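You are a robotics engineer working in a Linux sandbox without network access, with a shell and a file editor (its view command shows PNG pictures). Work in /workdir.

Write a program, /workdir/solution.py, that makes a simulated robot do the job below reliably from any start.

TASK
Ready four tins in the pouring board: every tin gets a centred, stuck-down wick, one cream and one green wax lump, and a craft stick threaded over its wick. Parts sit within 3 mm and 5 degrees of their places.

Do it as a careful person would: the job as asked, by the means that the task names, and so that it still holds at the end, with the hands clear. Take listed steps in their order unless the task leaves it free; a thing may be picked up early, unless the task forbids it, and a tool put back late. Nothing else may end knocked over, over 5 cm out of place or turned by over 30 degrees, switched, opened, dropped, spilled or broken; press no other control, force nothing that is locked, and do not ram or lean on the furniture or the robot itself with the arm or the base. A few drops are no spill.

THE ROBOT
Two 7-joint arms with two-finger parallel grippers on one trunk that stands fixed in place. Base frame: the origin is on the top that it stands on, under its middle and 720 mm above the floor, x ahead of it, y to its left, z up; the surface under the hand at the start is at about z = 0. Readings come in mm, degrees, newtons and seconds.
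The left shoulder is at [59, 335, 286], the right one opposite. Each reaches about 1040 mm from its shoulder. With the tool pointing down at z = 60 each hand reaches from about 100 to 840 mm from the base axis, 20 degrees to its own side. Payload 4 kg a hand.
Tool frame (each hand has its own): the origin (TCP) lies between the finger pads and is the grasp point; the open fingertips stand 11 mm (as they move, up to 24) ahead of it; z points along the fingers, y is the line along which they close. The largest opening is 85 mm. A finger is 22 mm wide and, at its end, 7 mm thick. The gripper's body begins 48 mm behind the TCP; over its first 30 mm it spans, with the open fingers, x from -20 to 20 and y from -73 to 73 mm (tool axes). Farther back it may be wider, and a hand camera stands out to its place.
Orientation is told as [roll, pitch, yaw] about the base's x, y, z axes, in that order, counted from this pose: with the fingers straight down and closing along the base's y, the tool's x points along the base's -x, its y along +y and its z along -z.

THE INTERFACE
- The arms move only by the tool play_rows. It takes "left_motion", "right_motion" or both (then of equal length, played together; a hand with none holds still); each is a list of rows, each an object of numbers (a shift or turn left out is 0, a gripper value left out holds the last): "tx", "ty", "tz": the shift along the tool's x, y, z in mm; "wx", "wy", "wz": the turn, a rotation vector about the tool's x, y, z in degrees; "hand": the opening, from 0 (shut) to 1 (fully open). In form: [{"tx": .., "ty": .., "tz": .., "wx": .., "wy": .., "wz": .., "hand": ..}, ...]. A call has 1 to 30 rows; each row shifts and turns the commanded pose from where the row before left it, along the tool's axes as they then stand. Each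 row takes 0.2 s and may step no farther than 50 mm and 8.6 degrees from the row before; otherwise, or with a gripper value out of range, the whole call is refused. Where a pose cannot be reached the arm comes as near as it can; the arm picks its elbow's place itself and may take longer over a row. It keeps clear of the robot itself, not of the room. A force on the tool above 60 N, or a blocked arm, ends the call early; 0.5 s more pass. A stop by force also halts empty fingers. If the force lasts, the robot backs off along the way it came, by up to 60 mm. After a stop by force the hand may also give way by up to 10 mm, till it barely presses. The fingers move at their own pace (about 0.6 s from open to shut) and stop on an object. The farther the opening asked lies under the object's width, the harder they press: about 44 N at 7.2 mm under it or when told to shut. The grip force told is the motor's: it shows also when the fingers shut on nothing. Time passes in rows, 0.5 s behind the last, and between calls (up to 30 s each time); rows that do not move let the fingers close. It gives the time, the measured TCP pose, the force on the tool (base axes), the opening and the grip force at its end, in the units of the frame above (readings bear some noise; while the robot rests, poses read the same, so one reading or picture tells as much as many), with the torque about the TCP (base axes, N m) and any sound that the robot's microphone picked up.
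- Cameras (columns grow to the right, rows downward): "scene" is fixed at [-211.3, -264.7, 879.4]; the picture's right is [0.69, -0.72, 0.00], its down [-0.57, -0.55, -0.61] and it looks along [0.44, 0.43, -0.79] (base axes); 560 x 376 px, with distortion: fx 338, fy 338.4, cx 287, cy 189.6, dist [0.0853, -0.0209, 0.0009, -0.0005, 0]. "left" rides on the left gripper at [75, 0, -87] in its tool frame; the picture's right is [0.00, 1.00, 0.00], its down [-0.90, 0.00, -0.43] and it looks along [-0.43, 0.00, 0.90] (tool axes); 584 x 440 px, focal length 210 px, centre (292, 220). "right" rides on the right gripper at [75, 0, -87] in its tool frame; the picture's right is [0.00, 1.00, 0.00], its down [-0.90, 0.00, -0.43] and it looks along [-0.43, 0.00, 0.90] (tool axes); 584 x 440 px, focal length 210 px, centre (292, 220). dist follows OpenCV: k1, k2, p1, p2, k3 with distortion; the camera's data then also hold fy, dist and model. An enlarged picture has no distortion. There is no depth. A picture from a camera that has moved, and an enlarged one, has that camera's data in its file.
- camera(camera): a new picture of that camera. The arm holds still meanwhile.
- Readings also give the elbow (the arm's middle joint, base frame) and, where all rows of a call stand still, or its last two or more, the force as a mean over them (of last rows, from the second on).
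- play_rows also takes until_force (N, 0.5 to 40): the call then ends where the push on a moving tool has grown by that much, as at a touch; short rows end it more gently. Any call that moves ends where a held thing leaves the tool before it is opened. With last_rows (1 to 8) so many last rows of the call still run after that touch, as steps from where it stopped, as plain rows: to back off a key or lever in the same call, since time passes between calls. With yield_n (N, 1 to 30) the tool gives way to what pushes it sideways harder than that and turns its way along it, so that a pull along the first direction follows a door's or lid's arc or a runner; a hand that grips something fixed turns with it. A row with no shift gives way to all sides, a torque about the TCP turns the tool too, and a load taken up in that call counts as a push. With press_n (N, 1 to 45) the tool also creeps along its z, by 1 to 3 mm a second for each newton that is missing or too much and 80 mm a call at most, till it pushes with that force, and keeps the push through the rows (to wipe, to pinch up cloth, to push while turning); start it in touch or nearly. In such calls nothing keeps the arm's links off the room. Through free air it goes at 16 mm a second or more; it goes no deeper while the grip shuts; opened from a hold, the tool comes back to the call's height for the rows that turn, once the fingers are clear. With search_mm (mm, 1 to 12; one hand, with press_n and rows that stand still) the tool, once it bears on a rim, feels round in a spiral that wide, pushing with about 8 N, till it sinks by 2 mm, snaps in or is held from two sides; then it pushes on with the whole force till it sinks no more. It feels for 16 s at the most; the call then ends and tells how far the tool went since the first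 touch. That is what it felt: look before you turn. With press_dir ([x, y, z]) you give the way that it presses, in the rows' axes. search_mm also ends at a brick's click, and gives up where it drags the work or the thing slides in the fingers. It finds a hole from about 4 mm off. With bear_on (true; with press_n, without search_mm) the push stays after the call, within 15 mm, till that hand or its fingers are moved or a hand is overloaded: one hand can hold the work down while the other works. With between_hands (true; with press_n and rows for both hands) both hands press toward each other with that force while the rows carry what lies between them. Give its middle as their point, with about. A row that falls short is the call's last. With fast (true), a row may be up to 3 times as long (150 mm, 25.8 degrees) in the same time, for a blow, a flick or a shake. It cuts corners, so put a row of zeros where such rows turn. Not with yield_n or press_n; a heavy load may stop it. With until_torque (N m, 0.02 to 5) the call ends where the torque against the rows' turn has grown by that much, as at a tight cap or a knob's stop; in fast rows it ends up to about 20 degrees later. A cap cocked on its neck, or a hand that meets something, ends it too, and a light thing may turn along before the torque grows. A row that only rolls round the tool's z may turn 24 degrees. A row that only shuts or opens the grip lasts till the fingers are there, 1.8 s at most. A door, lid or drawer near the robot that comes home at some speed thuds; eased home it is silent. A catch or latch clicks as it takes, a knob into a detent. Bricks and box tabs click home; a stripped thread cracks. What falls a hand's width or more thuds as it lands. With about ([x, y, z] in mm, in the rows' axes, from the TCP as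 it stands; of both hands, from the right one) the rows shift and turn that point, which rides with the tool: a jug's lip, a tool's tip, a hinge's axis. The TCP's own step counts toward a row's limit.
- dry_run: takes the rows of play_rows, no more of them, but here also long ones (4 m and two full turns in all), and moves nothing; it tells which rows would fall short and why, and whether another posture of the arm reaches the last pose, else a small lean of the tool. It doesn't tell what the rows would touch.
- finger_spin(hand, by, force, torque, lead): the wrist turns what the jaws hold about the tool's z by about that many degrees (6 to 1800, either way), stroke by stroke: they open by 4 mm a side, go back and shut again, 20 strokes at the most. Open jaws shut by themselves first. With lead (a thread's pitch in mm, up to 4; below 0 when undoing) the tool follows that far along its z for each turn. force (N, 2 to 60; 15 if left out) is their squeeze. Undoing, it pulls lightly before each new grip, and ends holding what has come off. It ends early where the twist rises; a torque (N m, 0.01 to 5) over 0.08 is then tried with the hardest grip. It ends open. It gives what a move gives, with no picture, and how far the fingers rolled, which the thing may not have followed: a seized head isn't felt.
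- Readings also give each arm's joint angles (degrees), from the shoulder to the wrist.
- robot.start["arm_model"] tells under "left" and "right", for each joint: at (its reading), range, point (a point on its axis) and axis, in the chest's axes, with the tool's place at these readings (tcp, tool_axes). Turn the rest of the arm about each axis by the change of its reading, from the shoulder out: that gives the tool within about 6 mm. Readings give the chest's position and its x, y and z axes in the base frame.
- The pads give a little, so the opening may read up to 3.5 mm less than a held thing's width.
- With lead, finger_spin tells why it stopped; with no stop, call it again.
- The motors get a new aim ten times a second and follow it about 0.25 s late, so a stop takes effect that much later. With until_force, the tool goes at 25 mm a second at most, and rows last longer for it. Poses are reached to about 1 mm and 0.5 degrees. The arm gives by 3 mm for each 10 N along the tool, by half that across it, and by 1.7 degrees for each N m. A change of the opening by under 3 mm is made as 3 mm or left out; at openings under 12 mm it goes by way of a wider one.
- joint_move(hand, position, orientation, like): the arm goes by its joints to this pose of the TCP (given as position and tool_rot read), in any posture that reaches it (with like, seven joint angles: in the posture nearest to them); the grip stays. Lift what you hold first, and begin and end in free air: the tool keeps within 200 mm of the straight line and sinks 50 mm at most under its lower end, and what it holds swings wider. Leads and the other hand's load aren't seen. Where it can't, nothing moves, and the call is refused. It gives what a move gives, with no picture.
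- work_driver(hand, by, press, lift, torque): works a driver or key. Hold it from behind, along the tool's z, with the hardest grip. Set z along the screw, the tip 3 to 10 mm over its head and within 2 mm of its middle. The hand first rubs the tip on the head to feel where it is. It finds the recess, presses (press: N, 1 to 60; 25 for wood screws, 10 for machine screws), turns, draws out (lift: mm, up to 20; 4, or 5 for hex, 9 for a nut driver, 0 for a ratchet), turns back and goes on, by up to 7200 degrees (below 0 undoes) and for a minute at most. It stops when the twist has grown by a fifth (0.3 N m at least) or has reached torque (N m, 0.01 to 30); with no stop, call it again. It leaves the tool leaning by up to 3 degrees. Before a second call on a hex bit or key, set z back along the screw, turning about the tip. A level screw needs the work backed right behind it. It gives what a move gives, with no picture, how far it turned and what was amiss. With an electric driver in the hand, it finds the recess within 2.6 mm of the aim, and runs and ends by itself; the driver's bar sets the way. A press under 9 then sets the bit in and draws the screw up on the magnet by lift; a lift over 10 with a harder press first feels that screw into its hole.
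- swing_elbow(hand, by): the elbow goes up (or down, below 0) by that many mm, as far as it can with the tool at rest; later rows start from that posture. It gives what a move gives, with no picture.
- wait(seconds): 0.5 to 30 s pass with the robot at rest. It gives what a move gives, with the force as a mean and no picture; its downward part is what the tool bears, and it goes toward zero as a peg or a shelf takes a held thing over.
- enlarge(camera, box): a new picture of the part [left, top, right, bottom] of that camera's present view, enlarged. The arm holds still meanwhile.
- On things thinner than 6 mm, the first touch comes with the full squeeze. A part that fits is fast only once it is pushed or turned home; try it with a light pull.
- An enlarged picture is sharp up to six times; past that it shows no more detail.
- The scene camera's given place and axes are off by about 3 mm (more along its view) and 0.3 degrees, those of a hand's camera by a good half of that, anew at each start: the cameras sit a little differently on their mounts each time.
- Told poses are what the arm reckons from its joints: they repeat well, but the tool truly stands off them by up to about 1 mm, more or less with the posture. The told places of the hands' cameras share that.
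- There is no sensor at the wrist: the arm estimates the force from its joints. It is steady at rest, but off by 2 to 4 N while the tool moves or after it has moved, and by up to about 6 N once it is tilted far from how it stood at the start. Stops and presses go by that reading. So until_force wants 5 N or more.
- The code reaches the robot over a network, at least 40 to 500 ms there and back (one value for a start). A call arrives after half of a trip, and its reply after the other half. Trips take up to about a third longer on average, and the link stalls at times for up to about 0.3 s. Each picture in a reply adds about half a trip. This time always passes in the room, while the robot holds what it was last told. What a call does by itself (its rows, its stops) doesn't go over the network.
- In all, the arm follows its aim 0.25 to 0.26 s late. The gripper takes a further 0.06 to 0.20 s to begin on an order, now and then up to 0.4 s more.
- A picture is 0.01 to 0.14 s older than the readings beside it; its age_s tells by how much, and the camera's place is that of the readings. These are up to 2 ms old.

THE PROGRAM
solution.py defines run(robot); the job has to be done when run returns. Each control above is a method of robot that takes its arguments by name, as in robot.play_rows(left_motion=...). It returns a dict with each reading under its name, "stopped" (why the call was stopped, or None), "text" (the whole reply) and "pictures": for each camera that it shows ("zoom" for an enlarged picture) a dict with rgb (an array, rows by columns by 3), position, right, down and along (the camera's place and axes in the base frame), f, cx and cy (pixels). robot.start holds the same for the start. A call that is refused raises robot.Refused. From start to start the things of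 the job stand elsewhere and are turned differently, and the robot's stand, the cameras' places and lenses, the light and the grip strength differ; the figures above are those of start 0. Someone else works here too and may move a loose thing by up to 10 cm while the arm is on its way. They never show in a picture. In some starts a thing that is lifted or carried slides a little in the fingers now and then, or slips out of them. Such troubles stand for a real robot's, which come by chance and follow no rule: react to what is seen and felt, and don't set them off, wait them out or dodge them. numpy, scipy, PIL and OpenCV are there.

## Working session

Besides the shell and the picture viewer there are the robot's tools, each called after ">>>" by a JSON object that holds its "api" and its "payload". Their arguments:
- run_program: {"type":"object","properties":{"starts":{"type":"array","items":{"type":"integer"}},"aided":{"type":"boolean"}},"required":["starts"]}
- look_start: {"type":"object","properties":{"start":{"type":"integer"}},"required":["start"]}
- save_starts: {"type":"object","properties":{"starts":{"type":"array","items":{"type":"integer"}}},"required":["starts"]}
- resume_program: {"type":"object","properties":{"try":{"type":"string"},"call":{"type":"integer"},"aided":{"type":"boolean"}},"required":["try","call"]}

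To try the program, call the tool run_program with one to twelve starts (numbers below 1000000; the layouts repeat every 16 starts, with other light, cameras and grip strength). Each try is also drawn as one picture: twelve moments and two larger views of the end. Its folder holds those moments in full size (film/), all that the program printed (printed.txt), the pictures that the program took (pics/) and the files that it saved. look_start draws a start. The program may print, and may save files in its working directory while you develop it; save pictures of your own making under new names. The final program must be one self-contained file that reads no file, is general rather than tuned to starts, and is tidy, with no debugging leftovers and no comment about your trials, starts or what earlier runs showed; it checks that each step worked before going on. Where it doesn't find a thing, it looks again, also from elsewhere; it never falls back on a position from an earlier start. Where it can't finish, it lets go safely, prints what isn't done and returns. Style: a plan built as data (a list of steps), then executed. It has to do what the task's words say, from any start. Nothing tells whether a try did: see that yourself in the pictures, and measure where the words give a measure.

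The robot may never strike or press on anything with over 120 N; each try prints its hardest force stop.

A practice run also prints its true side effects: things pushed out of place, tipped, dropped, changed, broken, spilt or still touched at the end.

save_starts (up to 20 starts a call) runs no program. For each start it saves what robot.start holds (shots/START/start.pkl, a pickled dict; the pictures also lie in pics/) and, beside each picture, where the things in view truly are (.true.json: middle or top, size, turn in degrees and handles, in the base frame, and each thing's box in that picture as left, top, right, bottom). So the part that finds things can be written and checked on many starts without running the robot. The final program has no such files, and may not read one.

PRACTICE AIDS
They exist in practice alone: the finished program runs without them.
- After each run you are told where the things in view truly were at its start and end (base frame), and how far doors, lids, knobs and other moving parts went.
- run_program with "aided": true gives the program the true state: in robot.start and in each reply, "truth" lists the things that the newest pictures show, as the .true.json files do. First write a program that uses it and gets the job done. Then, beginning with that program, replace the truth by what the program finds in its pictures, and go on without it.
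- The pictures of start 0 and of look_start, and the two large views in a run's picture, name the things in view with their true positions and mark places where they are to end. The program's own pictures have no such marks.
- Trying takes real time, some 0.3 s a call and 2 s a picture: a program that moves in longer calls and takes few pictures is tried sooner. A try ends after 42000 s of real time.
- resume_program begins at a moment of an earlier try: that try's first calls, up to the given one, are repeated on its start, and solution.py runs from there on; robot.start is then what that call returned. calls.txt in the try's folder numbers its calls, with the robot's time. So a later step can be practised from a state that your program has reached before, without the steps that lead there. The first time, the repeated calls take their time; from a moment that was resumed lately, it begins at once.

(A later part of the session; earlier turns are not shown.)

```bash
cd /workdir && cat src/40_view.py src/50_things.py
```

```text
# ------------------------------------------------------------------ pictures

PICTURE_SIZE = np.array([584.0, 440.0])
FOCAL = 209.5
MOUNT_SPREAD = np.array([1.2, 1.2, 2.5, 0.17, 0.17, 0.17])
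CARD_HEIGHT, CARD_SLOPE = 280.0, 0.53


def tones(rgb):
    """Per pixel, as logarithms: red and blue against green, and green against its surroundings."""
    red, green, blue = np.moveaxis(np.log(cv2.GaussianBlur(rgb + np.float32(4), (0, 0), 0.8)), 2, 0)
    return np.dstack([red - green, blue - green, green - cv2.blur(green, (91, 91))])


def sample(image, pixels):
    pixels = pixels.astype(np.float32)
    return cv2.remap(image, pixels[..., 0], pixels[..., 1], cv2.INTER_LINEAR,
                     borderMode=cv2.BORDER_REPLICATE)


class View:
    """A picture with the place of the camera that took it."""

    def __init__(self, picture, camera, robot_spheres):
        self.camera = camera
        self.raw = tones(picture["rgb"])
        self.lit = picture["rgb"][..., 1] > 28
        self.images = {}
        axes = np.column_stack([picture["right"], picture["down"], picture["along"]])
        self.told = frame(Rotation.from_matrix(axes).as_matrix(), picture["position"])
        self.focal = picture["f"]
        self.centre = np.array([picture["cx"], picture["cy"]]) - 0.5
        self.open = self.past(robot_spheres)

    @property
    def pose(self):
        return self.told @ twisted(self.camera.mount_error)

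    @property
    def tone(self):
        return self.raw - self.camera.table_tone

    def image(self, measure):
        """The picture as some measure of its tones."""
        if measure not in self.images:
            self.images[measure] = measure(self.tone)
        return self.images[measure]

    def past(self, spheres):
        """A coarse mask of the pixels whose rays miss the spheres."""
        grid = np.dstack(np.meshgrid(*[np.arange(1.5, size, 4) for size in PICTURE_SIZE]))
        rays = unit(np.dstack([(grid - self.centre) / self.focal, np.ones(grid.shape[:2])]))
        centres, radii = carry(inverse(self.pose), spheres[:, :3]), 1.12 * spheres[:, 3] + 1.8
        outside = length(centres) > radii + 10
        grazing = np.sqrt(length(centres[outside]) ** 2 - radii[outside] ** 2)
        return np.all(rays @ centres[outside].T < grazing, axis=2)

    def pixels(self, points, seat=None):
        local = carry(inverse(self.pose if seat is None else self.told @ seat), points)
        return self.centre + self.focal * local[..., :2] / np.maximum(local[..., 2:], 1.0)

    def scale(self, point):
        """Pixels per mm near a point."""
        return self.focal / max(carry(inverse(self.pose), point)[2], 1.0)

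    def shows(self, points):
        """Which points lie in the picture and are not hidden by the robot."""
        pixels = self.pixels(points)
        inside = np.clip(pixels, 2, PICTURE_SIZE - 3)
        cells = (inside // 4).astype(int)
        return np.all(inside == pixels, axis=-1) & self.open[cells[..., 1], cells[..., 0]]

    def from_above(self, mask, cells):
        """A mask over the picture, laid out on a grid of points, and which of these are seen."""
        seen = self.shows(cells)
        return sample(mask.astype(np.float32), self.pixels(cells)) * seen, seen

    def table_mask(self):
        red, blue, _ = np.moveaxis(self.tone, 2, 0)
        mask = (np.abs(red) < 0.08) & (np.abs(red + blue + 0.04) < 0.13) & self.lit
        return cv2.medianBlur(mask.astype(np.uint8), 5)


class Camera:
    """A hand's camera, with what has been learnt about its colours and its seat."""

    def __init__(self, arm):
        self.arm = arm
        self.table_tone = np.zeros(3, np.float32)
        self.mount_error = np.zeros(6)
        self.calibrated = False

    def take(self, box=None):
        arm = self.arm
        if box is None:
            picture = arm.link.call("camera", camera=arm.side)["pictures"][arm.side]
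        else:
            picture = arm.link.call("enlarge", camera=arm.side, box=box)["pictures"]["zoom"]
        return View(picture, self, np.vstack([arm.body(), arm.partner.body()]))

    def close_up(self, points, border=8.0):
        """An enlarged picture of some points, with a border of so many mm."""
        local = carry(inverse(self.arm.tool @ CAMERA_MOUNT), points)
        depth = np.maximum(local[:, 2:], 20)
        pixels = PICTURE_SIZE / 2 + FOCAL * local[:, :2] / depth
        low = (pixels - border * FOCAL / depth).min(axis=0).clip(0, PICTURE_SIZE)
        high = (pixels + border * FOCAL / depth).max(axis=0).clip(0, PICTURE_SIZE)
        half = PICTURE_SIZE / 2 * np.clip(max((high - low) / PICTURE_SIZE), 1 / 6, 1)
        if half[0] > 0.47 * PICTURE_SIZE[0]:
            return self.take()
        middle = np.clip((low + high) / 2, half, PICTURE_SIZE - half)
        return self.take([*(middle - half).tolist(), *(middle + half).tolist()])

    def learn_table_tone(self, views):
        """The table top is the commonest greenish colour in sight."""
        seen = np.vstack([view.raw[1::4, 1::4][view.open & view.lit[1::4, 1::4]] for view in views])
        seen = seen[(seen[:, 0] < 0.0) & (seen[:, 0] + seen[:, 1] < -0.18)]
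        if len(seen) < 500:
            raise Trouble("the table is not in sight")
        self.table_tone[:2] = np.median(seen, axis=0)[:2]


def grid_of(origin, half_x, half_y, cell, height=0.0):
    """Points (rows along x, columns along y) that cover a rectangle round a pose."""
    xs, ys = np.arange(-half_x, half_x + 1e-6, cell), np.arange(-half_y, half_y + 1e-6, cell)
    points = carry(origin, np.stack(np.meshgrid(xs, ys, [0.0], indexing="ij"), axis=-1)[:, :, 0])
    points[..., 2] = height
    return points


def bare_table(views, cells):
    """Which of the points show as bare table in any of the views."""
    return np.any([view.from_above(view.table_mask(), cells)[0] > 0.5 for view in views], axis=0)


def map_table(views):
    """The table's frame (x towards the wall behind it), its half sizes, and the walls and card."""
    cell = 5.0
    cells = grid_of(pose(400, 100), 1000, 1300, cell)
    bare = cv2.morphologyEx(bare_table(views, cells).astype(np.uint8), cv2.MORPH_OPEN,
                            cv2.getStructuringElement(cv2.MORPH_ELLIPSE, (9, 9)))
    _, labels, stats, _ = cv2.connectedComponentsWithStats(bare)
    top = (labels == 1 + np.argmax(stats[1:, cv2.CC_STAT_AREA])).astype(np.uint8)
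    border = np.vstack(cv2.findContours(top, cv2.RETR_EXTERNAL, cv2.CHAIN_APPROX_NONE)[0])
    border = cells[border[:, 0, 1], border[:, 0, 0]]

    def straightness(yaw):
        across = np.sort(border @ spin(2, yaw)[:, :2], axis=0).T
        return sum((np.searchsorted(row, row + cell) - np.arange(len(row))).sum() for row in across)

    yaw = max(np.arange(-45.1, 45, 0.25), key=straightness)
    yaw = min((yaw, wrapped(yaw + 90, 180)), key=lambda turn: np.ptp(border @ spin(2, turn)[:, 0]))
    (front, right), (back, left) = np.percentile(border @ spin(2, yaw)[:, :2], [2, 98], axis=0)
    table = pose(yaw=yaw) @ pose((front + back) / 2, (right + left) / 2)
    half_x, half_y = (back - front) / 2, (left - right) / 2

    def block(x, y, *rest):
        return Block(*carry(table, (x, y, 0))[:2], yaw, *rest)

    fixtures = [block(half_x + 490, 0, 500, 3000, 0, 3000),
                block(0, half_y + 490, 3000, 500, 0, 3000)]
    bare = bare_table(views, grid_of(table, half_x, half_y, cell))[:-10]
    bare = cv2.morphologyEx(bare.astype(np.uint8), cv2.MORPH_OPEN, np.ones((3, 3), np.uint8))
    covered = (np.argmax(bare[::-1], axis=0) + 10.5) * cell
    ends = np.flatnonzero(np.diff(np.r_[0, covered > 130, 0])).reshape(-1, 2)
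    for first, last in ends[np.diff(ends)[:, 0] * cell > 200]:
        deep = np.percentile(covered[first:last], 35) + 6
        fixtures.append(block(half_x - deep / 2, (first + last - 1) / 2 * cell - half_y,
                              deep / 2, (last - first) / 2 * cell + 10, 0, CARD_HEIGHT, CARD_SLOPE))
    return table, (half_x, half_y), fixtures


# ------------------------------------------------------------------ the things and their looks

def ring(radius, heights, half_x=0.0, half_y=0.0):
    """Points round a rectangle grown by a radius, at each of some heights."""
    angles = np.radians(np.arange(2.5, 360, 5))
    cos, sin = np.cos(angles), np.sin(angles)
    return np.vstack([np.column_stack([radius * cos + half_x * np.sign(cos),
                                       radius * sin + half_y * np.sign(sin), 0 * cos + z])
                      for z in heights])


def rounded_cube(half, height, radius):
    layers = [ring(radius * np.cos(a), [radius * (1 - np.sin(a)), height - radius * (1 - np.sin(a))],
                   half - radius, half - radius) for a in np.radians([0, 30, 60, 90])]
    return np.vstack(layers)[1::3]


def lighter(tone):
    return 1.5 * tone[..., 2]


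def less_red(tone):
    return -2.5 * tone[..., 0]


def redder(tone):
    return 3.3 * tone[..., 0]


def less_yellow(tone):
    return 1.5 * tone[..., 1].clip(-0.8, 0.0)


def less_silver(tone):
    return 3.5 * np.hypot(tone[..., 0] - 0.15, (tone[..., 1] - 0.15).clip(-0.8, 0))


def less_grey(tone):
    return 4.0 * np.hypot(tone[..., 0] - 0.17, (tone[..., 1] + 0.05).clip(-0.7))


def less_cream(tone):
    return 5.0 * np.hypot(tone[..., 0] - 0.18, 0.5 * tone[..., 1]) - 0.5 * tone[..., 2]


def less_pale_wood(tone):
    return 2.0 * np.hypot(tone[..., 0] - 0.24, tone[..., 1] + 0.1) - tone[..., 2]


def less_orange(tone):
    return 1.5 * (tone[..., 2] - tone[..., 0])


def paler(tone):
    return 1.5 * (tone[..., 1] + tone[..., 2])


@dataclass(eq=False)
class Kind:
    """A kind of thing and how it looks."""
    name: str
    count: int
    footprint: tuple    # half length, half width and the radius by which both are grown
    height: float
    period: float       # the turn after which it looks the same; 0 if it is round
    rests_at: tuple     # heights of what it may stand on, the usual one first
    tones: tuple        # the lowest and the highest tone of its top
    parts: list         # convex clouds, each with a measure that rises outwards at its outline
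    proof: float        # the share of its outline that has to be seen

    @property
    def turns_to_try(self):
        return (0, 30, 60) if self.period == 90 else (0,)


LUMP_CLOUD = rounded_cube(8.05, 17.2, 2.4)
RIM = (ring(28.45, [31.5, 40]), less_yellow)
MOUTH = (ring(26.75, [40]), less_orange)
RECESS = (ring(31, [17]), paler)
FOOT = (ring(7.55, [0.8]), less_silver)
STALK = (np.vstack([ring(1.33, [8, 65.6]), ring(0.7, [66.8])]), less_grey)
BOARD = Kind("board", 1, (160, 45, 0), 17, 180, (0,), ((0.26, -0.5, -0.35), (0.55, -0.1, 2)),
             [(ring(0, [0, 17], 160, 45.1)[::18], less_red)], 0.72)
TIN = Kind("tin", 4, (0, 0, 29.5), 40, 0, (0,), ((-0.1, -9, -9), (9, -0.52, 9)),
           [(np.vstack([ring(28.9, [0]), ring(29.6, [31]), RIM[0]]), less_yellow)], 0.5)
WICK = Kind("wick", 4, (0, 0, 7.5), 67, 0, (4, 0), ((0.03, -0.15, -0.6), (0.3, 0.35, 2)),
            [FOOT, STALK], 0.62)
CREAM = Kind("cream lump", 4, (7, 7, 1), 17, 90, (0, 6), ((0.03, -0.15, 0.12), (0.3, 0.35, 2)),
             [(LUMP_CLOUD, less_cream)], 0.82)
GREEN = Kind("green lump", 4, (7, 7, 1), 17, 90, (0, 6), ((-9, -9, -9), (-0.15, -0.15, 2)),
             [(LUMP_CLOUD, redder)], 0.6)
STICK = Kind("stick", 4, (48, 0, 9), 2, 180, (14, 0), ((0.04, -0.27, 0.0), (0.34, 0.2, 2)),
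             [(ring(9.1, [1.8], 47.8), less_pale_wood), (ring(2.4, [1.8]), lighter)], 0.8)
KINDS = (TIN, STICK, WICK, GREEN, CREAM)
SLOTS = (-114.0, -38.0, 38.0, 114.0)


@dataclass(eq=False)
class Thing:
    kind: Kind
    pose: np.ndarray
    support: float = 1.0
    slot: int = None
    askew: bool = False

    @property
    def cloud(self):
        return carry(self.pose, np.vstack([points for points, _ in self.kind.parts]))

    @property
    def middle(self):
        return carry(self.pose, (0, 0, self.kind.height / 2))

    @property
    def upright(self):
        """The pose it would have if it did not lean."""
        return pose(*self.middle - (0, 0, self.kind.height / 2), heading(self.pose))

    def leaning_poses(self):
        """Poses with about this middle, in which one side rests on something higher."""
        half, tilt = pose(z=self.kind.height / 2), 22 if self.kind.period == 90 else 8
        return [raised(self.upright, 2) @ half @ pose(yaw=yaw + side, pitch=tilt) @ pose(yaw=-side) @ inverse(half)
                for yaw in self.kind.turns_to_try for side in (0, 90, 180, 270)]

    def block(self):
        return Block(*self.middle[:2], heading(self.pose), *self.kind.footprint,
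                     self.middle[2] + self.kind.height / 2)

    def is_near(self, at):
        return apart(self.pose, at) < 10 + self.kind.footprint[2]

    def seen_at(self, at):
        """Take over a pose, in that of its like forms which is nearest to the old one."""
        turn = heading(self.pose) - heading(at)
        self.pose = at @ pose(yaw=turn - wrapped(turn, self.kind.period or 1e-6))


def outline(view, at, cloud):
    """Points of a convex cloud that lie along its outline in a view, with the outward normals."""
    pixels = view.pixels(carry(at, cloud))
    hull = cv2.convexHull(pixels.astype(np.float32), returnPoints=False)[:, 0]
    following = np.roll(hull, -1)
    sides = pixels[following] - pixels[hull]
    run = np.cumsum(length(sides) + 1e-9)
    count = int(np.clip(run[-1] / 1.5, 4, 240))
    stops = (np.arange(count) + 0.5) * run[-1] / count
    side = np.searchsorted(run, stops)
    left = ((run[side] - stops) / (length(sides)[side] + 1e-9))[:, None]
    points = cloud[hull[side]] * left + cloud[following[side]] * (1 - left)
    return points, unit(sides[side][:, ::-1] * [1, -1])


def nearest_edges(image, pixels, normals, reach):
    """Along each normal, the place where the image rises most steeply, and by how much."""
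    offsets = np.arange(-np.ceil(reach) - 2, np.ceil(reach) + 2.1, 0.5)
    profiles = sample(image, pixels[:, None] + offsets[:, None] * normals[:, None])
    rise, offsets = profiles[:, 6:] - profiles[:, :-6], offsets[4:-4]
    before, here, after = rise[:, :-2], rise[:, 1:-1], rise[:, 2:]
    peaks = np.where((here >= before) & (here > after), here, 0).clip(0)
    best = np.arange(len(pixels)), np.argmax(np.sqrt(peaks) / (1 + (offsets / reach) ** 2), axis=1)
    curve = np.maximum(2 * here[best] - before[best] - after[best], 1e-6)
    offset = offsets[best[1]] + np.clip(0.25 * (after[best] - before[best]) / curve, -0.5, 0.5)
    return pixels + offset[:, None] * normals, peaks[best]


def fit(parts, guess, views, freedom, reach=5.0, swell=0.25, camera=None):
    """Lay the parts' outlines on the edges in the views.

    freedom tells how far each of the pose's six numbers may be off. Blur may make an outline
    look a little swollen. With a camera, its seat is fitted too. Gives the pose and the share
    of the outline in sight that lies on an edge.
    """
    spread = np.r_[freedom, swell, MOUNT_SPREAD if camera else []] + 1e-4
    state = np.r_[np.zeros(7), camera.mount_error if camera else []]
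    steps = 0.01 * np.eye(len(state))[spread > 1e-3]
    support = 0.0

    def misses(values, matches):
        at, seat = guess @ twisted(values[:6]), twisted(values[7:]) if camera else None
        return values[6] + np.concatenate([
            np.sum((view.pixels(carry(at, points), seat) - edges) * normals, axis=1)
            for view, points, normals, edges in matches])

    for share in (1, 0.6, 0.3, 0.1, 0):
        at = guess @ twisted(state[:6])
        matches, widths, in_sight = [], [], 0
        for view, (cloud, change) in itertools.product(views, parts):
            points, normals = outline(view, at, cloud)
            seen = view.shows(carry(at, points))
            if seen.any():
                points, normals = points[seen], normals[seen]
                width = max(3.0, max(1.0, share * reach) * view.scale(carry(at, points[0])))
                expected = view.pixels(carry(at, points)) + state[6] * normals
                edges, rise = nearest_edges(view.image(change), expected, normals, width)
                clear = rise > 0.15
                matches.append((view, points[clear], normals[clear], edges[clear]))
                widths += [width / 3] * clear.sum()
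                in_sight += len(points)
        if len(widths) < 10:
            return guess, 0.0
        for _ in range(4):
            miss = misses(state, matches)
            slopes = steps.T @ [misses(state + step, matches) - miss for step in steps] / 0.01 ** 2
            weighted = slopes * 0.5 / (1 + (miss / widths) ** 2) ** 2
            state -= np.linalg.solve(weighted @ slopes.T + np.diag(spread ** -2),
                                     weighted @ miss + state / spread ** 2)
            state[6] = np.clip(state[6], -2, 2)
        support = np.sum(np.abs(misses(state, matches)) / widths < 1.5) / in_sight
        if camera:
            camera.mount_error = state[7:].copy()
    return guess @ twisted(state[:6]), support


def fit_level(parts, guess, view, turn=0.0, reach=5.0):
    """Fit something that stands level at a known height, whatever size it seems to have."""
    at, support = fit(parts, guess, [view], (6, 6, 4, 0, 0, turn), reach)
    ray = carry(at, parts[0][0].mean(axis=0)) - view.pose[:3, 3]
    return pose(*ray * (guess - at)[2, 3] / ray[2]) @ at, support


def stencil(kind, yaw, cell):
    """A filter that answers to a kind's footprint with a border of another colour round it."""
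    half_x, half_y, radius = kind.footprint
    size = cell * np.ceil((np.hypot(half_x, half_y) + radius + 12) / cell)
    x, y, _ = np.moveaxis(np.abs(grid_of(pose(yaw=-yaw), size, size, cell)), 2, 0)
    out = np.hypot((x - half_x).clip(0), (y - half_y).clip(0)) - radius
    inside, border = out <= 0, (out > 5) & (out < 12)
    return (inside / inside.sum() - border / border.sum()).astype(np.float32)


def likely_places(kind, view, around, span, allowed):
    """Poses near a point where a view shows a patch with a kind's colour and footprint."""
    half_x, half_y, radius = kind.footprint
    cell, rest = 2.0 + half_x // 48, kind.rests_at[0]
    cells = grid_of(pose(*around[:2]), span + half_x, span + half_x, cell,
                    rest + (0 if kind is WICK else 0.7 * kind.height))
    mask = cv2.inRange(view.tone, *np.array(kind.tones)) > 0
    patch, seen = view.from_above(binary_fill_holes(mask) if kind is TIN else mask, cells)
    if patch.sum() * cell ** 2 < (half_x + radius) * (half_y + radius):
        return
    if kind is BOARD:
        patch = (1 + patch - view.from_above(view.table_mask(), cells)[0]) / 2
    yaws = np.arange(0, 180, 5) if kind.period == 180 else [0]
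    scores = np.array([cv2.filter2D(patch, -1, stencil(kind, yaw, cell),
                                    borderType=cv2.BORDER_REPLICATE) for yaw in yaws])
    best = scores.max(axis=0) * seen
    likely = best > 0.3
    if likely.any():
        best[likely] *= allowed(cells[likely])
    for _ in range(3 * kind.count):
        index = np.unravel_index(np.argmax(best), best.shape)
        if best[index] <= 0.3:
            return
        at = pose(*cells[index][:2], rest, yaws[np.argmax(scores[:, index[0], index[1]])])
        yield at
        beyond = np.abs(carry(inverse(at), cells)[..., :2]) - (half_x, half_y)
        best[beyond.max(axis=-1) < 1.5 * radius + 4] = 0


def best_fit(kind, guesses, views, freedom, reach=5.0):
    """The thing that fits best; of guesses that do about as well, the earlier one counts."""
    best = None
    for guess in guesses:
        thing = Thing(kind, *fit(kind.parts, guess, views, freedom, reach))
        if best is None or thing.support > best.support + 0.07:
            best = thing
        if best.support > 0.93:
            break
    return best


def spot(kind, view, around, span, allowed, known):
    """The things of a kind that a view shows near a point, at allowed or at known places."""
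    trials = []
    for at in likely_places(kind, view, around, span, allowed):
        towards_eye = (view.pose - at)[:3, 3] / (view.pose - at)[2, 3]
        trials.append([pose(*towards_eye * (level - at[2, 3])) @ at @ pose(yaw=turn)
                       for level in kind.rests_at for turn in kind.turns_to_try])
    trials += [[thing.pose] for thing in known if length((thing.middle - around)[:2]) < span]
    found = []
    for guesses in trials:
        if not any(thing.is_near(guesses[0]) for thing in found):
            thing = best_fit(kind, guesses, [view], (8, 8, 0.3, 0, 0, 20 if kind.period else 0),
                             4 + kind.footprint[2] / 4 + kind.footprint[0] / 25)
            if thing.support > kind.proof and view.shows(thing.cloud).mean() > 0.7:
                found.append(thing)
    return found
```

```bash
cd /workdir && cat src/60_room.py src/90_run.py src/20_kinematics.py
```

```text
# ------------------------------------------------------------------ the workplace

LOOKOUT = 219.0


class Room:
    """What is known of the table and of all that stands on it."""

    def __init__(self):
        self.table, self.half_size = pose(), (0.0, 0.0)
        self.fixtures = ROBOT_POSTS
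        self.things = []
        self.refuted = []
        self.clues = []

    def blocks(self, ignore=()):
        return self.fixtures + [thing.block() for thing in self.things if thing not in ignore]

    def on_table(self, points, margin):
        """Which points lie on the table, that far from its edges and from all that is fixed."""
        inside = np.abs(carry(inverse(self.table), points)[..., :2]) < np.array(self.half_size) - margin
        probes = np.concatenate([points * [1, 1, 0], np.zeros(points.shape[:-1] + (1,))], axis=-1)
        return inside.all(axis=-1) & (block_gaps(probes[..., None, :], self.fixtures) > margin)

    def loose(self, kind):
        return [thing for thing in self.things if thing.kind is kind and thing.slot is None]

    def lacks(self, kind):
        return sum(thing.kind is kind for thing in self.things) < kind.count

    def in_slot(self, slot):
        return [thing for thing in self.things if thing.slot == slot]

    def strike_off(self, thing):
        """A close look did not show a thing: do not take a glance's word for it again."""
        self.things = [other for other in self.things if other is not thing]
        thing.support = 0.0
        self.refuted.append(thing)
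        self.clues.append((thing.kind, thing.middle))

    def is_refuted(self, seen):
        return any(thing.kind is seen.kind and thing.is_near(seen.pose) for thing in self.refuted)

    def lose(self, thing, way):
        """A thing has fallen somewhere between two points."""
        self.refuted = []
        self.clues += [(thing.kind, point * [1, 1, 0])
                       for point in np.linspace(*way[::-1], int(length(way[1] - way[0]) / 200) + 2)]

    def move_board(self, board, at):
        """Take over a new pose of the board, for what stands in it too."""
        before = inverse(board.pose)
        board.seen_at(at)
        for thing in self.things:
            if thing.slot is not None:
                thing.pose = board.pose @ before @ thing.pose

    def in_the_open(self, view, points, fronts=()):
        """Which points lie on the table, with nothing fixed and none of these things before them."""
        rays = points[:, None] + (view.pose[:3, 3] - points)[:, None] * np.linspace(0, 0.8, 14)[:, None] ** 2
        probes = np.dstack([rays, np.zeros(rays.shape[:2])])
        clear = self.on_table(points, -15) & (block_gaps(probes, self.fixtures) > -15)
        return clear & (block_gaps(probes, [thing.block() for thing in fronts]) > 1) if fronts else clear

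    def note_board(self, view, around, span):
        """Take over the board's pose from a view. Tells whether that shows it."""
        for seen in spot(BOARD, view, around, span, partial(self.in_the_open, view), []):
            bare, _ = view.from_above(view.table_mask(), grid_of(seen.pose, 150, 35, 5, BOARD.height))
            if bare.mean() < 0.03 and not self.is_refuted(seen):
                self.things += [seen] * self.lacks(BOARD)
                self.move_board(self.loose(BOARD)[0], seen.pose)
                return True
        return False

    def note(self, view, around, span, kinds=KINDS):
        """Bring the list of loose things up to date with a view."""
        shown = [thing for thing in self.things if thing.slot is not None]
        for kind in kinds:
            fronts = [thing for thing in shown if thing.kind in (TIN, STICK, WICK)]
            for seen in spot(kind, view, around, span, partial(self.in_the_open, view, fronts=fronts),
                             self.loose(kind)):
                same = [thing for thing in self.loose(kind) if thing.is_near(seen.pose)]
                if same and not same[0].askew:
                    same[0].seen_at(seen.pose)
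                if not same and not self.is_refuted(seen):
                    self.things.append(seen)
                shown += same[:1] or [seen]
        mask = view.table_mask()
        for thing in [thing for kind in kinds for thing in self.loose(kind) if thing not in shown]:
            if view.from_above(mask, grid_of(thing.pose, 6, 6, 3, thing.pose[2, 3]))[0].mean() > 0.8:
                self.things.remove(thing)


class Workplace:
    """Both arms in the room, and the ways in which they look about."""

    def __init__(self, robot):
        self.link, self.room = Link(robot), Room()
        left, right = self.arms = [Arm(self.link, self.room, side) for side in SHOULDERS]
        left.partner, right.partner = right, left
        self.overviews = []

    @staticmethod
    def perch(arm, bearing):
        """A pose high up and close to the arm's own base."""
        return pose(*arm.linkage.shoulder[:2], yaw=bearing) @ pose(260, 0, 450) @ FINGERS_DOWN

    def map_room(self):
        """Draw both hands in and up, look all round, and note the walls and the card."""
        for arm in self.arms:
            out = arm.tool[:2, 3] - arm.linkage.shoulder[:2]
            bearing = np.degrees(np.arctan2(out[1], out[0]))
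            perch = self.perch(arm, np.clip(bearing, 0, 20) if arm.side == "left" else bearing)
            drawn_in = frame(arm.tool[:3, :3], perch[:3, 3])
            arm.move((raised(arm.aim, 40), 40, WIDEST), (drawn_in, 45))
            if abs(arm.joints[2]) > 45:
                self.link.call("swing_elbow", hand=arm.side, by=300)
        views = []
        for arm in self.arms:
            posture = arm.linkage.postures(frame(self.perch(arm, 20)[:3, :3], arm.aim[:3, 3]))[0]
            own = []
            for roll in np.array([120, 0, -120]) * (1 if arm.joints[6] > 0 else -1):
                posture[6] = roll
                if own:
                    arm.move((arm.linkage.tool(posture), 40))
                else:
                    arm.joint_move(arm.linkage.tool(posture), posture)
                own.append(arm.camera.take())
            arm.camera.learn_table_tone(own)
            views += own
        self.room.table, self.room.half_size, fixtures = map_table(views)
        self.room.fixtures = ROBOT_POSTS + fixtures
        self.overviews = views
        for arm in self.arms:
            arm.rest = self.resting_posture(arm)

    def resting_posture(self, arm):
        """Up and out of the other arm's way, as far to its own side as the walls allow."""
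        rest = arm.joints
        out = arm.tool[:2, 3] - arm.linkage.shoulder[:2]
        outward = np.sign(arm.linkage.shoulder[1])
        for bearing in np.arange(np.degrees(np.arctan2(out[1], out[0])), 100 * outward, 8 * outward):
            posture = arm.linkage.postures(self.perch(arm, bearing))[0]
            spheres = arm.linkage.spheres(posture[None], hand_spheres(WIDEST))
            if block_gaps(spheres, self.room.fixtures)[0] < 30:
                break
            rest = posture
        return rest

    def viewpoint(self, arm, point, distance, yaw, turns=range(-150, 181, 30), aside=5.0):
        """The cost, pose and posture with which an arm best looks down on a point.

        The hand is turned as little as may be from the yaw. The point lies so many degrees
        aside of the tool's direction, towards the fingers.
        """
        best = (np.inf, None, None)
        offset = pose(*(distance * np.tan(np.radians(aside)), 0, -distance) - CAMERA_MOUNT[:3, 3])
        for extra, slant, turn in sorted((12 * abs(slant) + 0.8 * abs(turn), slant, turn)
                                         for slant in range(-45, 46, 15) for turn in turns):
            if extra < best[0]:
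                tool = pose(*point, yaw + turn, slant) @ FINGERS_DOWN @ offset
                cost, posture = arm.posture_for([tool], arm.opening, margin=12, beat=best[0] - extra)
                best = min(best, (cost + extra, tool, posture), key=lambda view: view[0])
        return best

    def look_down(self, arm, point, tool):
        """Bring a camera straight over a point, on the way to a tool pose."""
        _, over, posture = self.viewpoint(arm, point, max(LOOKOUT, tool[2, 3] + 88) - point[2],
                                          heading(tool), aside=0)
        if over is None:
            raise Trouble("the camera cannot be brought over the place")
        arm.travel(over, posture)

    def camera_over(self, point, distance):
        """Bring the camera that does it best over a point. Gives that camera."""
        options = [(arm, *self.viewpoint(arm, point, distance, heading(arm.tool))) for arm in self.arms]
        arm, _, tool, posture = min(options, key=lambda option: option[1] + 150 * option[0].resting)
        if tool is None:
            raise Trouble("no camera can be brought over that place")
        arm.travel(tool, posture)
        return arm.camera

    def look_over(self, point, distance):
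        """Look down on a point, and note what is there."""
        camera = self.camera_over(point, distance)
        if self.room.lacks(BOARD):
            self.room.note_board(camera.take(), point, 0.7 * distance)
        for left in (30, 262):
            view = camera.take([left, 15, left + 292, 235])
            ray = view.pose[:3, :3] @ np.r_[(PICTURE_SIZE / 2 - view.centre) / view.focal, 1]
            self.room.note(view, view.pose[:3, 3] + unit(ray) * distance * 1.2, 0.85 * distance)

    def sweep(self, pitch, start=None):
        """Points all over the table, in an order that keeps the ways short."""
        room = self.room
        half_x, half_y = room.half_size
        points = carry(room.table, list(itertools.product(
            np.linspace(0.6 * pitch - half_x, half_x - 0.7 * pitch, round(2 * half_x / pitch)),
            np.arange(half_y - 0.7 * pitch, -half_y, -pitch), [0])))
        points = [point for point in points
                  if room.on_table(point, -60) and length(point - (300, 200, 0)) < 850]
        here = points[0] if start is None else start
        while points:
            point = points.pop(int(np.argmin(length(np.array(points) - here))))
            here = (here + point) / 2
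            yield point

    def search(self, kinds):
        """Look till all things of these kinds are known: where one was lost, all over, and nearer."""
        room = self.room
        clues = [point for kind, point in room.clues[::-1] if kind in kinds][:5]
        for distance, points in ((300, clues), (470, self.sweep(340, *clues[:1])),
                                 (300, self.sweep(210, *clues[:1]))):
            for point in points:
                with suppress(Trouble):
                    self.look_over(point, distance)
                if not any(map(room.lacks, kinds)):
                    return
            if points is not clues:
                room.refuted = []

    def calibrate(self, arm):
        """Find how an arm's camera sits on its mount, by looking at one thing from all sides."""
        camera, shoulder = arm.camera, arm.linkage.shoulder
        marks = sorted((thing for kind in (BOARD, TIN, STICK) for thing in self.room.loose(kind)),
                       key=lambda thing: abs(length((thing.middle - shoulder)[:2]) - 420)
                       + 300 * (not self.room.on_table(thing.middle, 150)))
        for mark in marks[:4]:
            if camera.calibrated:
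                return
            bearing = np.degrees(np.arctan2(*(mark.middle - shoulder)[1::-1]))
            side = np.sign(wrapped(heading(arm.tool) - bearing)) or 1
            views = []
            for turn, distance, aside in ((90, 210, 0), (90, 210, 20), (0, 330, 13),
                                          (-90, 210, 20), (-90, 210, 0)):
                _, tool, posture = self.viewpoint(arm, mark.middle, distance,
                                                  bearing + side * turn, [0], aside)
                if tool is not None:
                    arm.travel(tool, posture)
                    views.append(camera.close_up(mark.cloud))
            if len(views) >= 4:
                freedom = (5, 5, 0.4, 0.05, 0.05, 5 if mark.kind.period else 0)
                level = min(mark.kind.rests_at, key=lambda height: abs(height - mark.pose[2, 3]))
                guess = pose(*mark.pose[:2, 3], level, heading(mark.pose))
                _, support = fit(mark.kind.parts, guess, views, freedom, camera=camera)
                camera.calibrated = support > 0.7 and all(abs(camera.mount_error) < 3 * MOUNT_SPREAD)
                camera.mount_error *= camera.calibrated



# ------------------------------------------------------------------ the plan

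Step = namedtuple("Step", "name needs action arguments")


def make_plan():
    """The steps in their order. Each needs the one before it in the same tin."""
    rounds = [
        [("set in", Job.furnish, TIN), ("pressed home", Job.press_tin)],
        [("wick", Job.furnish, WICK)],
        [("cream lump", Job.furnish, CREAM)],
        [("green lump", Job.furnish, GREEN)],
        [("contents checked", Job.check_contents)],
        [("stick", Job.furnish, STICK)],
        [("wick secured", Job.secure_wick)],
    ]
    plan = [Step("survey", None, Job.survey, ())]
    latest = ["survey"] * len(SLOTS)
    for stages, slot in itertools.product(rounds, range(len(SLOTS))):
        for stage, action, *arguments in stages:
            plan.append(Step(f"tin {slot + 1}, {stage}", latest[slot], action, (slot, *arguments)))
            latest[slot] = plan[-1].name
    return plan


def run(robot):
    job, plan, done = Job(robot), make_plan(), {None}
    for step in plan + plan:
        if step.name not in done and step.needs in done and job.perform(step):
            done.add(step.name)
    job.perform(Step("hands clear", None, Job.stand_back, ()))
    undone = [step.name for step in plan if step.name not in done]
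    print("Not done: " + "; ".join(undone) if undone else "All four tins are ready.")

# ------------------------------------------------------------------ the arms' build

UPPER_ARM, FOREARM, WRIST_TO_TCP, CRANK = 420.8, 314.4, 309.5, 12.0
SHOULDERS = {"left": (60.0, 330.0, 286.0), "right": (60.0, -330.0, 286.0)}
JOINT_SIGNS = {"left": (-1, 1, 1, 1, 1, 1, 1), "right": (1, 1, -1, 1, -1, 1, -1)}
JOINT_LOW = np.array([-170.0, -120.0, -170.0, 12.0, -170.0, -115.0, -168.0])
JOINT_HIGH = np.array([170.0, 120.0, 170.0, 144.3, 170.0, 115.0, 168.0])
UPPER_ARM_ROLLS = np.array([0.0, 20.0, -20.0, 40.0, -40.0, 60.0, -60.0])
JOINT_GIVE, TOOL_GIVE = 0.74e-6, 0.33
WIDEST = 85.0
FINGERS_DOWN = pose(roll=180)
TOLD_ZERO = pose(pitch=180)
CAMERA_MOUNT = pose(75.0, 0.0, -87.5, pitch=-25.5) @ pose(yaw=90)
ROBOT_POSTS = [Block(0, 0, 0, 0, 0, 80, 150), Block(0, 0, 0, 0, 0, 45, 3000),
               *(Block(x, y, 0, 0, 0, 49, 330) for x, y, _ in SHOULDERS.values()),
               *(Block(x - 32, y, 0, 32, 36, 0, 110) for x, y, _ in SHOULDERS.values())]
SHOULDER_BALLS = np.array([(*shoulder, 76.0) for shoulder in SHOULDERS.values()])


def fingertip(opening):
    """How far the fingertips stand ahead of the TCP."""
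    return np.sqrt(57.15 ** 2 - (opening / 2 - 6) ** 2) - 32.95


def hand_spheres(opening):
    """Spheres (x, y, z, radius) in the tool frame that fill the gripper and its camera."""
    tip, pad = fingertip(opening), opening / 2
    finger = [(x, pad + 3.5, tip - back, 4.5) for x in (-7, 0, 7) for back in (4, 14, 24, 34)]
    finger += [(0, pad + 7, tip - back, 8) for back in (13, 23, 33, 43)]
    finger += [(0, pad + 12, tip - 54, 17), (0, 30 + pad * 0.62, -38, 17),
               (0, 46 + pad * 0.28, -55, 18), (0, 42, -78, 22), (0, 14, -68, 22)]
    mirrored = [(x, -y, z, radius) for x, y, z, radius in finger]
    body = [(0, 0, -92, 40), (0, 0, -122, 42), (0, 0, -155, 45), (-35, 0, -105, 29),
            (77, 0, -100, 29), (50, 0, -118, 26), (52, 24, -165, 27), (52, -24, -165, 27)]
    return np.array(finger + mirrored + body, float)


class Linkage:
    """The kinematics of one arm: a ball joint at the shoulder and at the wrist, and an elbow."""

    def __init__(self, side):
        self.shoulder = np.array(SHOULDERS[side])
        self.signs = np.array(JOINT_SIGNS[side])
        self.crank = CRANK * self.signs[2]

    def chain(self, joints):
        """The elbow, the wrist, the TCP and the tool's axes for postures (..., 7)."""
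        q = np.moveaxis(joints * self.signs, -1, 0)
        upper = spin(2, q[0]) @ spin(1, q[1])
        fore = upper @ spin(2, q[2]) @ spin(1, q[3])
        axes = fore @ spin(2, q[4]) @ spin(1, q[5]) @ spin(2, q[6] + 180)
        elbow = self.shoulder + UPPER_ARM * upper[..., 2] + self.crank * (upper[..., 1] - fore[..., 1])
        wrist = elbow + FOREARM * fore[..., 2]
        return elbow, wrist, wrist + WRIST_TO_TCP * axes[..., 2], axes

    def tool(self, joints):
        _, _, tcp, axes = self.chain(joints)
        return frame(axes, tcp)

    def postures(self, tool, rolls=UPPER_ARM_ROLLS):
        """A posture for each roll of the upper arm and each way of the wrist; NaN if none."""
        reach = tool[:3, 3] - WRIST_TO_TCP * tool[:3, 2] - self.shoulder
        roll = np.radians(np.tile(rolls, 2)) * self.signs[2]
        way = np.repeat([1.0, -1.0], len(rolls))
        cos, sin = np.cos(roll), np.sin(roll)
        excess = reach @ reach - UPPER_ARM ** 2 - FOREARM ** 2 - 2 * self.crank ** 2 * (1 - cos)
        with np.errstate(invalid="ignore"):
            bend = (np.arccos(excess / (2 * FOREARM * np.hypot(UPPER_ARM, self.crank * sin)))
                    + np.arctan2(self.crank * sin, UPPER_ARM))
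            out = FOREARM * np.sin(bend) * cos + self.crank * sin
            aside = FOREARM * np.sin(bend) * sin + self.crank * (1 - cos)
            up = UPPER_ARM + FOREARM * np.cos(bend)
            dip = np.arccos(reach[2] / np.hypot(out, up)) - np.arctan2(out, up)
        swing = (np.arctan2(reach[1], reach[0])
                 - np.arctan2(aside, out * np.cos(dip) + up * np.sin(dip)))
        inner = np.degrees([swing, dip, roll, bend])
        fore = spin(2, inner[0]) @ spin(1, inner[1]) @ spin(2, inner[2]) @ spin(1, inner[3])
        rest = fore.transpose(0, 2, 1) @ tool[:3, :3] @ spin(2, 180)
        outer = np.degrees([np.arctan2(way * rest[:, 1, 2], way * rest[:, 0, 2]),
                            way * np.arccos(np.clip(rest[:, 2, 2], -1, 1)),
                            np.arctan2(way * rest[:, 2, 1], -way * rest[:, 2, 0])])
        joints = wrapped(np.vstack([inner, outer]).T * self.signs)
        joints[~np.all((joints >= JOINT_LOW) & (joints <= JOINT_HIGH), axis=1)] = np.nan
        return joints

    def spheres(self, joints, hand):
        """The spheres that fill the hand, and those of the links, for postures (n, 7)."""
        elbow, wrist, tcp, axes = self.chain(joints)
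        centres = tcp[:, None] + hand[:, :3] @ axes.transpose(0, 2, 1)

        def filled(points, radii):
            radii = np.broadcast_to(radii, points.shape[:2])
            return np.concatenate([points, radii[..., None]], axis=2)

        def between(start, end, shares):
            return end[:, None] + (start - end)[:, None] * np.array(shares)[:, None]

        links = np.concatenate([between(self.shoulder, elbow, np.linspace(0, 0.6, 6)),
                                between(elbow, wrist, np.linspace(0, 0.84, 6)),
                                between(tcp, wrist, [0.13, 0.26, 0.39])], axis=1)
        return np.concatenate([filled(centres, hand[:, 3]), filled(links, 52.0)], axis=1)


def awkwardness(joints):
    """How far postures (..., 7) are from those in which straight moves go best."""
    near_limit = np.maximum(0, np.abs(joints) - [140, 100, 140, 138, 75, 100, 140]).sum(axis=-1)
    stretched = np.maximum(0, 35 - joints[..., 3])
    straight_wrist = np.maximum(0, 18 - np.abs(joints[..., 5]))
    behind_post = np.maximum(0, joints[..., 0] - 85)
    return (1.5 * np.abs(joints[..., 2]) + 3 * (near_limit + stretched)
            + 6 * (straight_wrist + behind_post))
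```

```bash
cd /workdir && sed -n 1,290p src/70_job.py
```

```text
# ------------------------------------------------------------------ handling

RECESS_FLOOR, TIN_FLOOR, TIN_RIM = 8.0, 11.0, 48.0
CARRY_HEIGHT = 95.0
LUMP_RADIUS = 16.2
ANY_TURN = tuple(range(0, 360, 15))

# Where the tool stands in a held thing's frame, how unwelcome that is, and the turns
# against its place with which the thing may then be put down.
Grip = namedtuple("Grip", "tool cost turns")
# The thing's width, the openings to take it and to let it go, its place in a slot and how far it
# may be seen off that, its grips, those that will do to set it aside, and the parts to watch it by.
Handling = namedtuple("Handling", "width open_to let_go place within grips makeshifts marks")


def grips(height, width, tilts, turns, depth, aside=0.0):
    """Grips in which the pads, that far from their tips, meet the thing at a height."""
    return [Grip(pose(aside, 0, height, pitch=tilt) @ FINGERS_DOWN @ pose(z=depth - fingertip(width)),
                 5 * abs(tilt) + 2 * max(0, tilt) + 20 * np.clip(aside, 0, 12), turns) for tilt in tilts]


TIN_GRIPS = grips(25, 59, (0, -15, 15, -30, 30, -45, -58), ANY_TURN, 7)
WICK_GRIPS = grips(56, 2, (0, -15, 15, -30, 30), ANY_TURN, 9)
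# A lump is held off its middle, so that the fingers fit into the tin's mouth.
LUMP_GRIPS = grips(5, 16, [0], (0,), 0, -12.5) + grips(5, 16, [0], (180,), 0, 12.5)
LUMP_MAKESHIFTS = [grip for tilt in (0, -20, 20, -35, 35, -48, -60)
                   for grip in grips(9 + abs(tilt) / 8, 16, [tilt], ANY_TURN, 5)]
STICK_GRIPS = grips(1, 18, (0, -12, 12), (0, 180), 4, -4)
STICK_MAKESHIFTS = [grip for aside in (-4, -14, -24, -34, -44, 14, 24, 34, 44)
                    for grip in grips(1, 18, [0], ANY_TURN, 2, aside)]
HANDLING = {
    TIN: Handling(58.9, 78, 70, pose(z=RECESS_FLOOR), 0, TIN_GRIPS, TIN_GRIPS, [MOUTH]),
    WICK: Handling(2.4, 20, 14, pose(z=TIN_FLOOR), 1.3, WICK_GRIPS, WICK_GRIPS, [FOOT]),
    CREAM: Handling(16, 27, 19, pose(-LUMP_RADIUS, 0, TIN_FLOOR, 180), 2.5,
                    LUMP_GRIPS, LUMP_MAKESHIFTS, CREAM.parts),
    GREEN: Handling(16, 27, 19, pose(LUMP_RADIUS, 0, TIN_FLOOR), 2.5,
                    LUMP_GRIPS, LUMP_MAKESHIFTS, GREEN.parts),
    STICK: Handling(18, 29, 23, pose(z=TIN_RIM, yaw=90), 2.3, STICK_GRIPS, STICK_MAKESHIFTS, STICK.parts),
}
# The shut fingers bear on a tin's floor with their tips or, if they lean, with their lower edge.
ON_FLOOR = HANDLING[WICK]._replace(let_go=0, grips=[
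    grip for side in (0, -1, 1) for grip in grips(1.9 * abs(side), 0, [10 * side], ANY_TURN, 0, -10 * side)])
OVER_STICK = HANDLING[WICK]._replace(grips=grips(60, 2, (0, -10, 10), ANY_TURN, 5))


class Moved(Trouble):
    """A thing is not where it was seen before."""


class Hopeless(Trouble):
    """Trying again at once would not help."""


# How an arm gets to a tool pose: the thing's turn, the first pose on the way and the posture there.
Approach = namedtuple("Approach", "cost turn start posture")
NO_APPROACH = Approach(np.inf, None, None, None)
Transfer = namedtuple("Transfer", "cost arm thing grip approach")
NO_TRANSFER = Transfer(np.inf, None, None, None, None)


def cheaper(first, second):
    return second if second.cost < first.cost else first


def hover(at, grip):
    """The tool pose over a thing's pose at which that thing would clear all others."""
    return raised(at @ grip, CARRY_HEIGHT - at[2, 3])


def tips_above(tool, opening, height):
    """A tool pose, raised as far as need be for the fingertips to stay over a height."""
    corners = [(x, 0, fingertip(opening)) for x in (-11, 11)]
    return raised(tool, max(0, height - carry(tool, corners)[:, 2].min()))


def best_approach(arm, at, grip, turns, opening, ignore):
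    """The best way for an arm to come down on a thing's pose with a grip."""
    best = NO_APPROACH
    for turn in turns:
        turned = at @ pose(yaw=turn)
        way = [hover(turned, grip), tips_above(turned @ grip, opening, 0)]
        cost, posture = arm.posture_for(way, opening, ignore, beat=best.cost)
        best = cheaper(best, Approach(cost, turn, way[0], posture))
    return best


def way_down(transfer, opening):
    """The tool poses high over a thing, with the fingertips just above it, and round it."""
    at, grip = transfer.thing.upright @ pose(yaw=transfer.approach.turn), transfer.grip.tool
    return [hover(at, grip), *(tips_above(at @ grip, opening, height)
                               for height in (transfer.thing.block().top + 8, 0))]


class Hands(Workplace):
    """Taking things, keeping track of them in the fingers, and putting them down."""

    def __init__(self, robot):
        super().__init__(robot)
        self.holder = self.held = self.in_hand = self.as_seen = None
        self.vacated = []

    def measure(self, thing, *views):
        """Fit a loose thing's pose to a close picture from above, and its height to a second one."""
        kind, turn = thing.kind, 8 * bool(thing.kind.period)
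        at, support = fit(kind.parts, thing.upright, views, (4, 4, 3, 0, 0, turn))
        level = next((height for height in kind.rests_at if abs(height - at[2, 3]) < 3), max(0, at[2, 3]))
        at, askew = fit_level(kind.parts, raised(at, level - at[2, 3]), views[0], turn)[0], False
        if support < 0.85 and kind.period:
            leaning = best_fit(kind, [thing.pose, *thing.leaning_poses()], views, (4, 4, 3, 20, 20, 20))
            if leaning.support > support + 0.1 and lean(leaning.pose) > 5:
                at, support, askew = leaning.pose, leaning.support, True
        last, last_support = fit(kind.parts, at, views[-1:], (4, 4, 0.5, 0, 0, turn))
        self.supports = (support, last_support, apart(at, last))  #dev
        if min(support, last_support) < 0.5 or apart(at, last) > 3:
            return False
        thing.pose, thing.support, thing.askew = at, support, askew
        return len(views) > 1 or support > 0.85 * kind.proof

    def take(self, transfer):
        """Look at a thing once more, from above and from close by, and pick it up."""
        _, arm, thing, _, approach = transfer
        kind, opening = thing.kind, HANDLING[thing.kind].open_to
        planned, askew = thing.pose, thing.askew

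        def confirm():
            if apart(planned, thing.pose) > 15 or thing.askew > askew:
                raise Moved(f"the {kind.name} does not lie as it was seen")
            if arm.posture_for(way_down(transfer, opening), opening, [thing], 0.5)[1] is None:
                raise Moved(f"something stands too near the {kind.name}")

        arm.grip(opening)
        self.look_down(arm, thing.middle, approach.start)
        self.room.note(arm.camera.take(), thing.middle, 150)
        above = arm.camera.close_up(thing.cloud)
        if thing not in self.room.things or not self.measure(thing, above):
            self.room.strike_off(thing)
            raise Moved(f"the {kind.name} is not where it was seen")
        confirm()
        arm.travel(approach.start, approach.posture)
        arm.move(*[(tool, 25) for tool in way_down(transfer, opening)[:2]])
        if not self.measure(thing, above, arm.camera.close_up(thing.cloud)):
            raise Moved(f"the {kind.name} does not lie as it was seen")
        confirm()
        self.pick_up(transfer)

    def pick_up(self, transfer):
        """Come down on a thing whose pose is known, grip it and lift it."""
        _, arm, thing, _, approach = transfer
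        name, handling, opening = thing.kind.name, HANDLING[thing.kind], arm.opening
        _, just_above, goal = way_down(transfer, opening)
        arm.move((just_above, 15))
        over_table = tips_above(goal, opening, 3)
        if not arm.move((over_table, 5), until_force=9) and over_table[2, 3] > goal[2, 3] + 2:
            arm.touch(9)
        if arm.aim[2, 3] > goal[2, 3] + 4.5:
            raise Moved(f"the fingers met something beside the {name}")
        arm.grip(max(0, handling.width - 7.5))
        if not arm.spans(handling.width) or arm.opening > 1.4 * handling.width + 1:
            arm.grip(opening)
            raise Moved(f"the fingers missed the {name}")
        in_hand = inverse(arm.tool) @ thing.upright @ pose(yaw=approach.turn)
        in_hand[1, 3] = 0
        self.room.things.remove(thing)
        self.hold(arm, Thing(thing.kind, thing.pose), in_hand)
        self.as_seen, _ = self.seen_in_hand(in_hand, (3, 3, 3, 0, 1, 1))
        arm.move((raised(arm.aim, 5), 1.3), (raised(arm.aim, CARRY_HEIGHT - thing.pose[2, 3]), 25))

    def hold(self, arm, thing, in_hand):
        self.holder, self.held, self.in_hand = arm, thing, in_hand
        points = Thing(thing.kind, in_hand).cloud[::9]
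        arm.load = np.column_stack([points, np.full(len(points), 3.0)])
        arm.load_width = HANDLING[thing.kind].width

    def forget_held(self):
        self.holder.load, self.holder.load_width = np.zeros((0, 4)), 0.0
        self.holder = self.held = self.in_hand = None

    def seen_in_hand(self, guess, freedom):
        """The held thing's pose in the tool frame as the camera has it, and the fit's support."""
        arm, kind = self.holder, self.held.kind
        view = arm.camera.close_up(Thing(kind, arm.tool @ guess).cloud)
        tool = view.told @ inverse(CAMERA_MOUNT)
        marks = [(carry(guess, cloud), change) for cloud, change in HANDLING[kind].marks]
        moved, support = fit(marks, tool, [view], freedom, 7)
        return inverse(tool) @ moved @ guess, support

    def check_hold(self):
        """See whether the held thing has slid along the fingers, and allow for that."""
        now, self.held.support = self.seen_in_hand(self.as_seen, (0, 0.5, 5, 0, 0, 0))
        self.slide = (now - self.as_seen)[:3, 3]  #dev
        if abs(now - self.as_seen)[2, 3] > 1:
            self.hold(self.holder, self.held, now @ inverse(self.as_seen) @ self.in_hand)
            self.as_seen = now

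    def bring(self, *legs, **options):
        """Carry the held thing along straight legs. Tells whether that ended at a touch."""
        return self.holder.move(*[(at @ inverse(self.in_hand), step) for at, step in legs], **options)

    def height_over(self, at):
        return (self.holder.tool @ self.in_hand - at)[2, 3]

    def hand_over(self, slot=None):
        """Count the held thing as standing where it is now."""
        thing = Thing(self.held.kind, self.holder.tool @ self.in_hand, slot=slot)
        print("let go", twist_of(thing.pose if slot is None else inverse(self.place_of(HANDLING[thing.kind], slot)) @ thing.pose))  #dev
        thing.pose = thing.upright
        self.forget_held()
        self.room.things.append(thing)
        return thing

    def let_go(self, slot=None):
        """Open the fingers where the held thing stands, and draw the hand up and away."""
        arm, thing = self.holder, self.hand_over(slot)
        handling = HANDLING[thing.kind]
        arm.grip(handling.open_to if slot is None else handling.let_go)
        arm.move((raised(arm.aim, CARRY_HEIGHT - thing.pose[2, 3]), 12))

    def free_places(self, kind):
        """Where a thing may be put: poses from which its like were taken, and poses on bare table."""
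        room = self.room

        def gaps(points):
            return block_gaps(np.c_[points, np.zeros(len(points))][:, None], room.blocks())

        points = grid_of(room.table, *room.half_size, 10.0)
        bare = bare_table(self.overviews, points).astype(np.uint8)
        points = points[::3, ::3][cv2.distanceTransform(bare, cv2.DIST_L2, 3)[::3, ::3] > 6]
        return ([thing.pose for thing in self.vacated
                 if thing.kind is kind and thing.support and gaps([thing.middle]) > 30],
                [pose(*point) for point in points[room.on_table(points, 90) & (gaps(points) > 70)]])

    def set_aside(self, takers):
        """Put the held thing down where one of these arms can take it well."""
        arm, kind = self.holder, self.held.kind

        def cost(at):
            off_range = {other: max(0, abs(length(at[:2, 3] - other.linkage.shoulder[:2]) - 480) - 150)
                         for other in self.arms}
            return min(map(off_range.get, takers)) + off_range[arm] + 0.1 * apart(at, arm.tool)

        own, bare = (sorted(places, key=cost) for places in self.free_places(kind))
        own_turns = range(0, 360, kind.period or 15)
        for at, turns in ([(at, own_turns) for at in own if kind in (WICK, STICK)]
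                          + [(at, ANY_TURN) for at in bare[:150:3]]):
            approach = best_approach(arm, at, inverse(self.in_hand), turns, HANDLING[kind].open_to, ())
            if approach.cost < 300:
                arm.travel(approach.start, approach.posture)
                self.bring((raised(at @ pose(yaw=approach.turn), 12), 25))
                arm.touch(at[2, 3] + 15, step=2)
                return self.let_go()
        raise Trouble("there is no free place on the table")


# ------------------------------------------------------------------ the job

TRIES = 8


class Job(Hands):
    """The steps that ready the tins."""

    def __init__(self, robot):
        super().__init__(robot)
        self.tried, self.troubled = Counter(), False

    @property
    def board(self):
        return self.room.loose(BOARD)[0]

    def placed(self, kind, slot):
        return next((thing for thing in self.room.in_slot(slot) if thing.kind is kind), None)

    def place_of(self, handling, slot):
        """Where a thing belongs in a slot."""
        return self.board.pose @ pose(SLOTS[slot]) @ handling.place

    def way_in(self, arm, handling, slot, grip):
        return best_approach(arm, self.place_of(handling, slot), grip.tool, grip.turns, handling.let_go,
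                             self.room.in_slot(slot) + [self.board] * bool(self.room.in_slot(slot)))

    def options(self, handling, slot):
        """The arms and grips with which a place can be reached, the cheapest first."""
        options = [(grip.cost + 100 * arm.resting + 100 * (not arm.camera.calibrated)
                    + self.way_in(arm, handling, slot, grip).cost, arm, grip)
                   for arm in self.arms for grip in handling.grips]
        options = sorted((option for option in options if option[0] < np.inf), key=lambda o: o[0])
        if not options:
            raise Hopeless("no arm reaches that recess")
```

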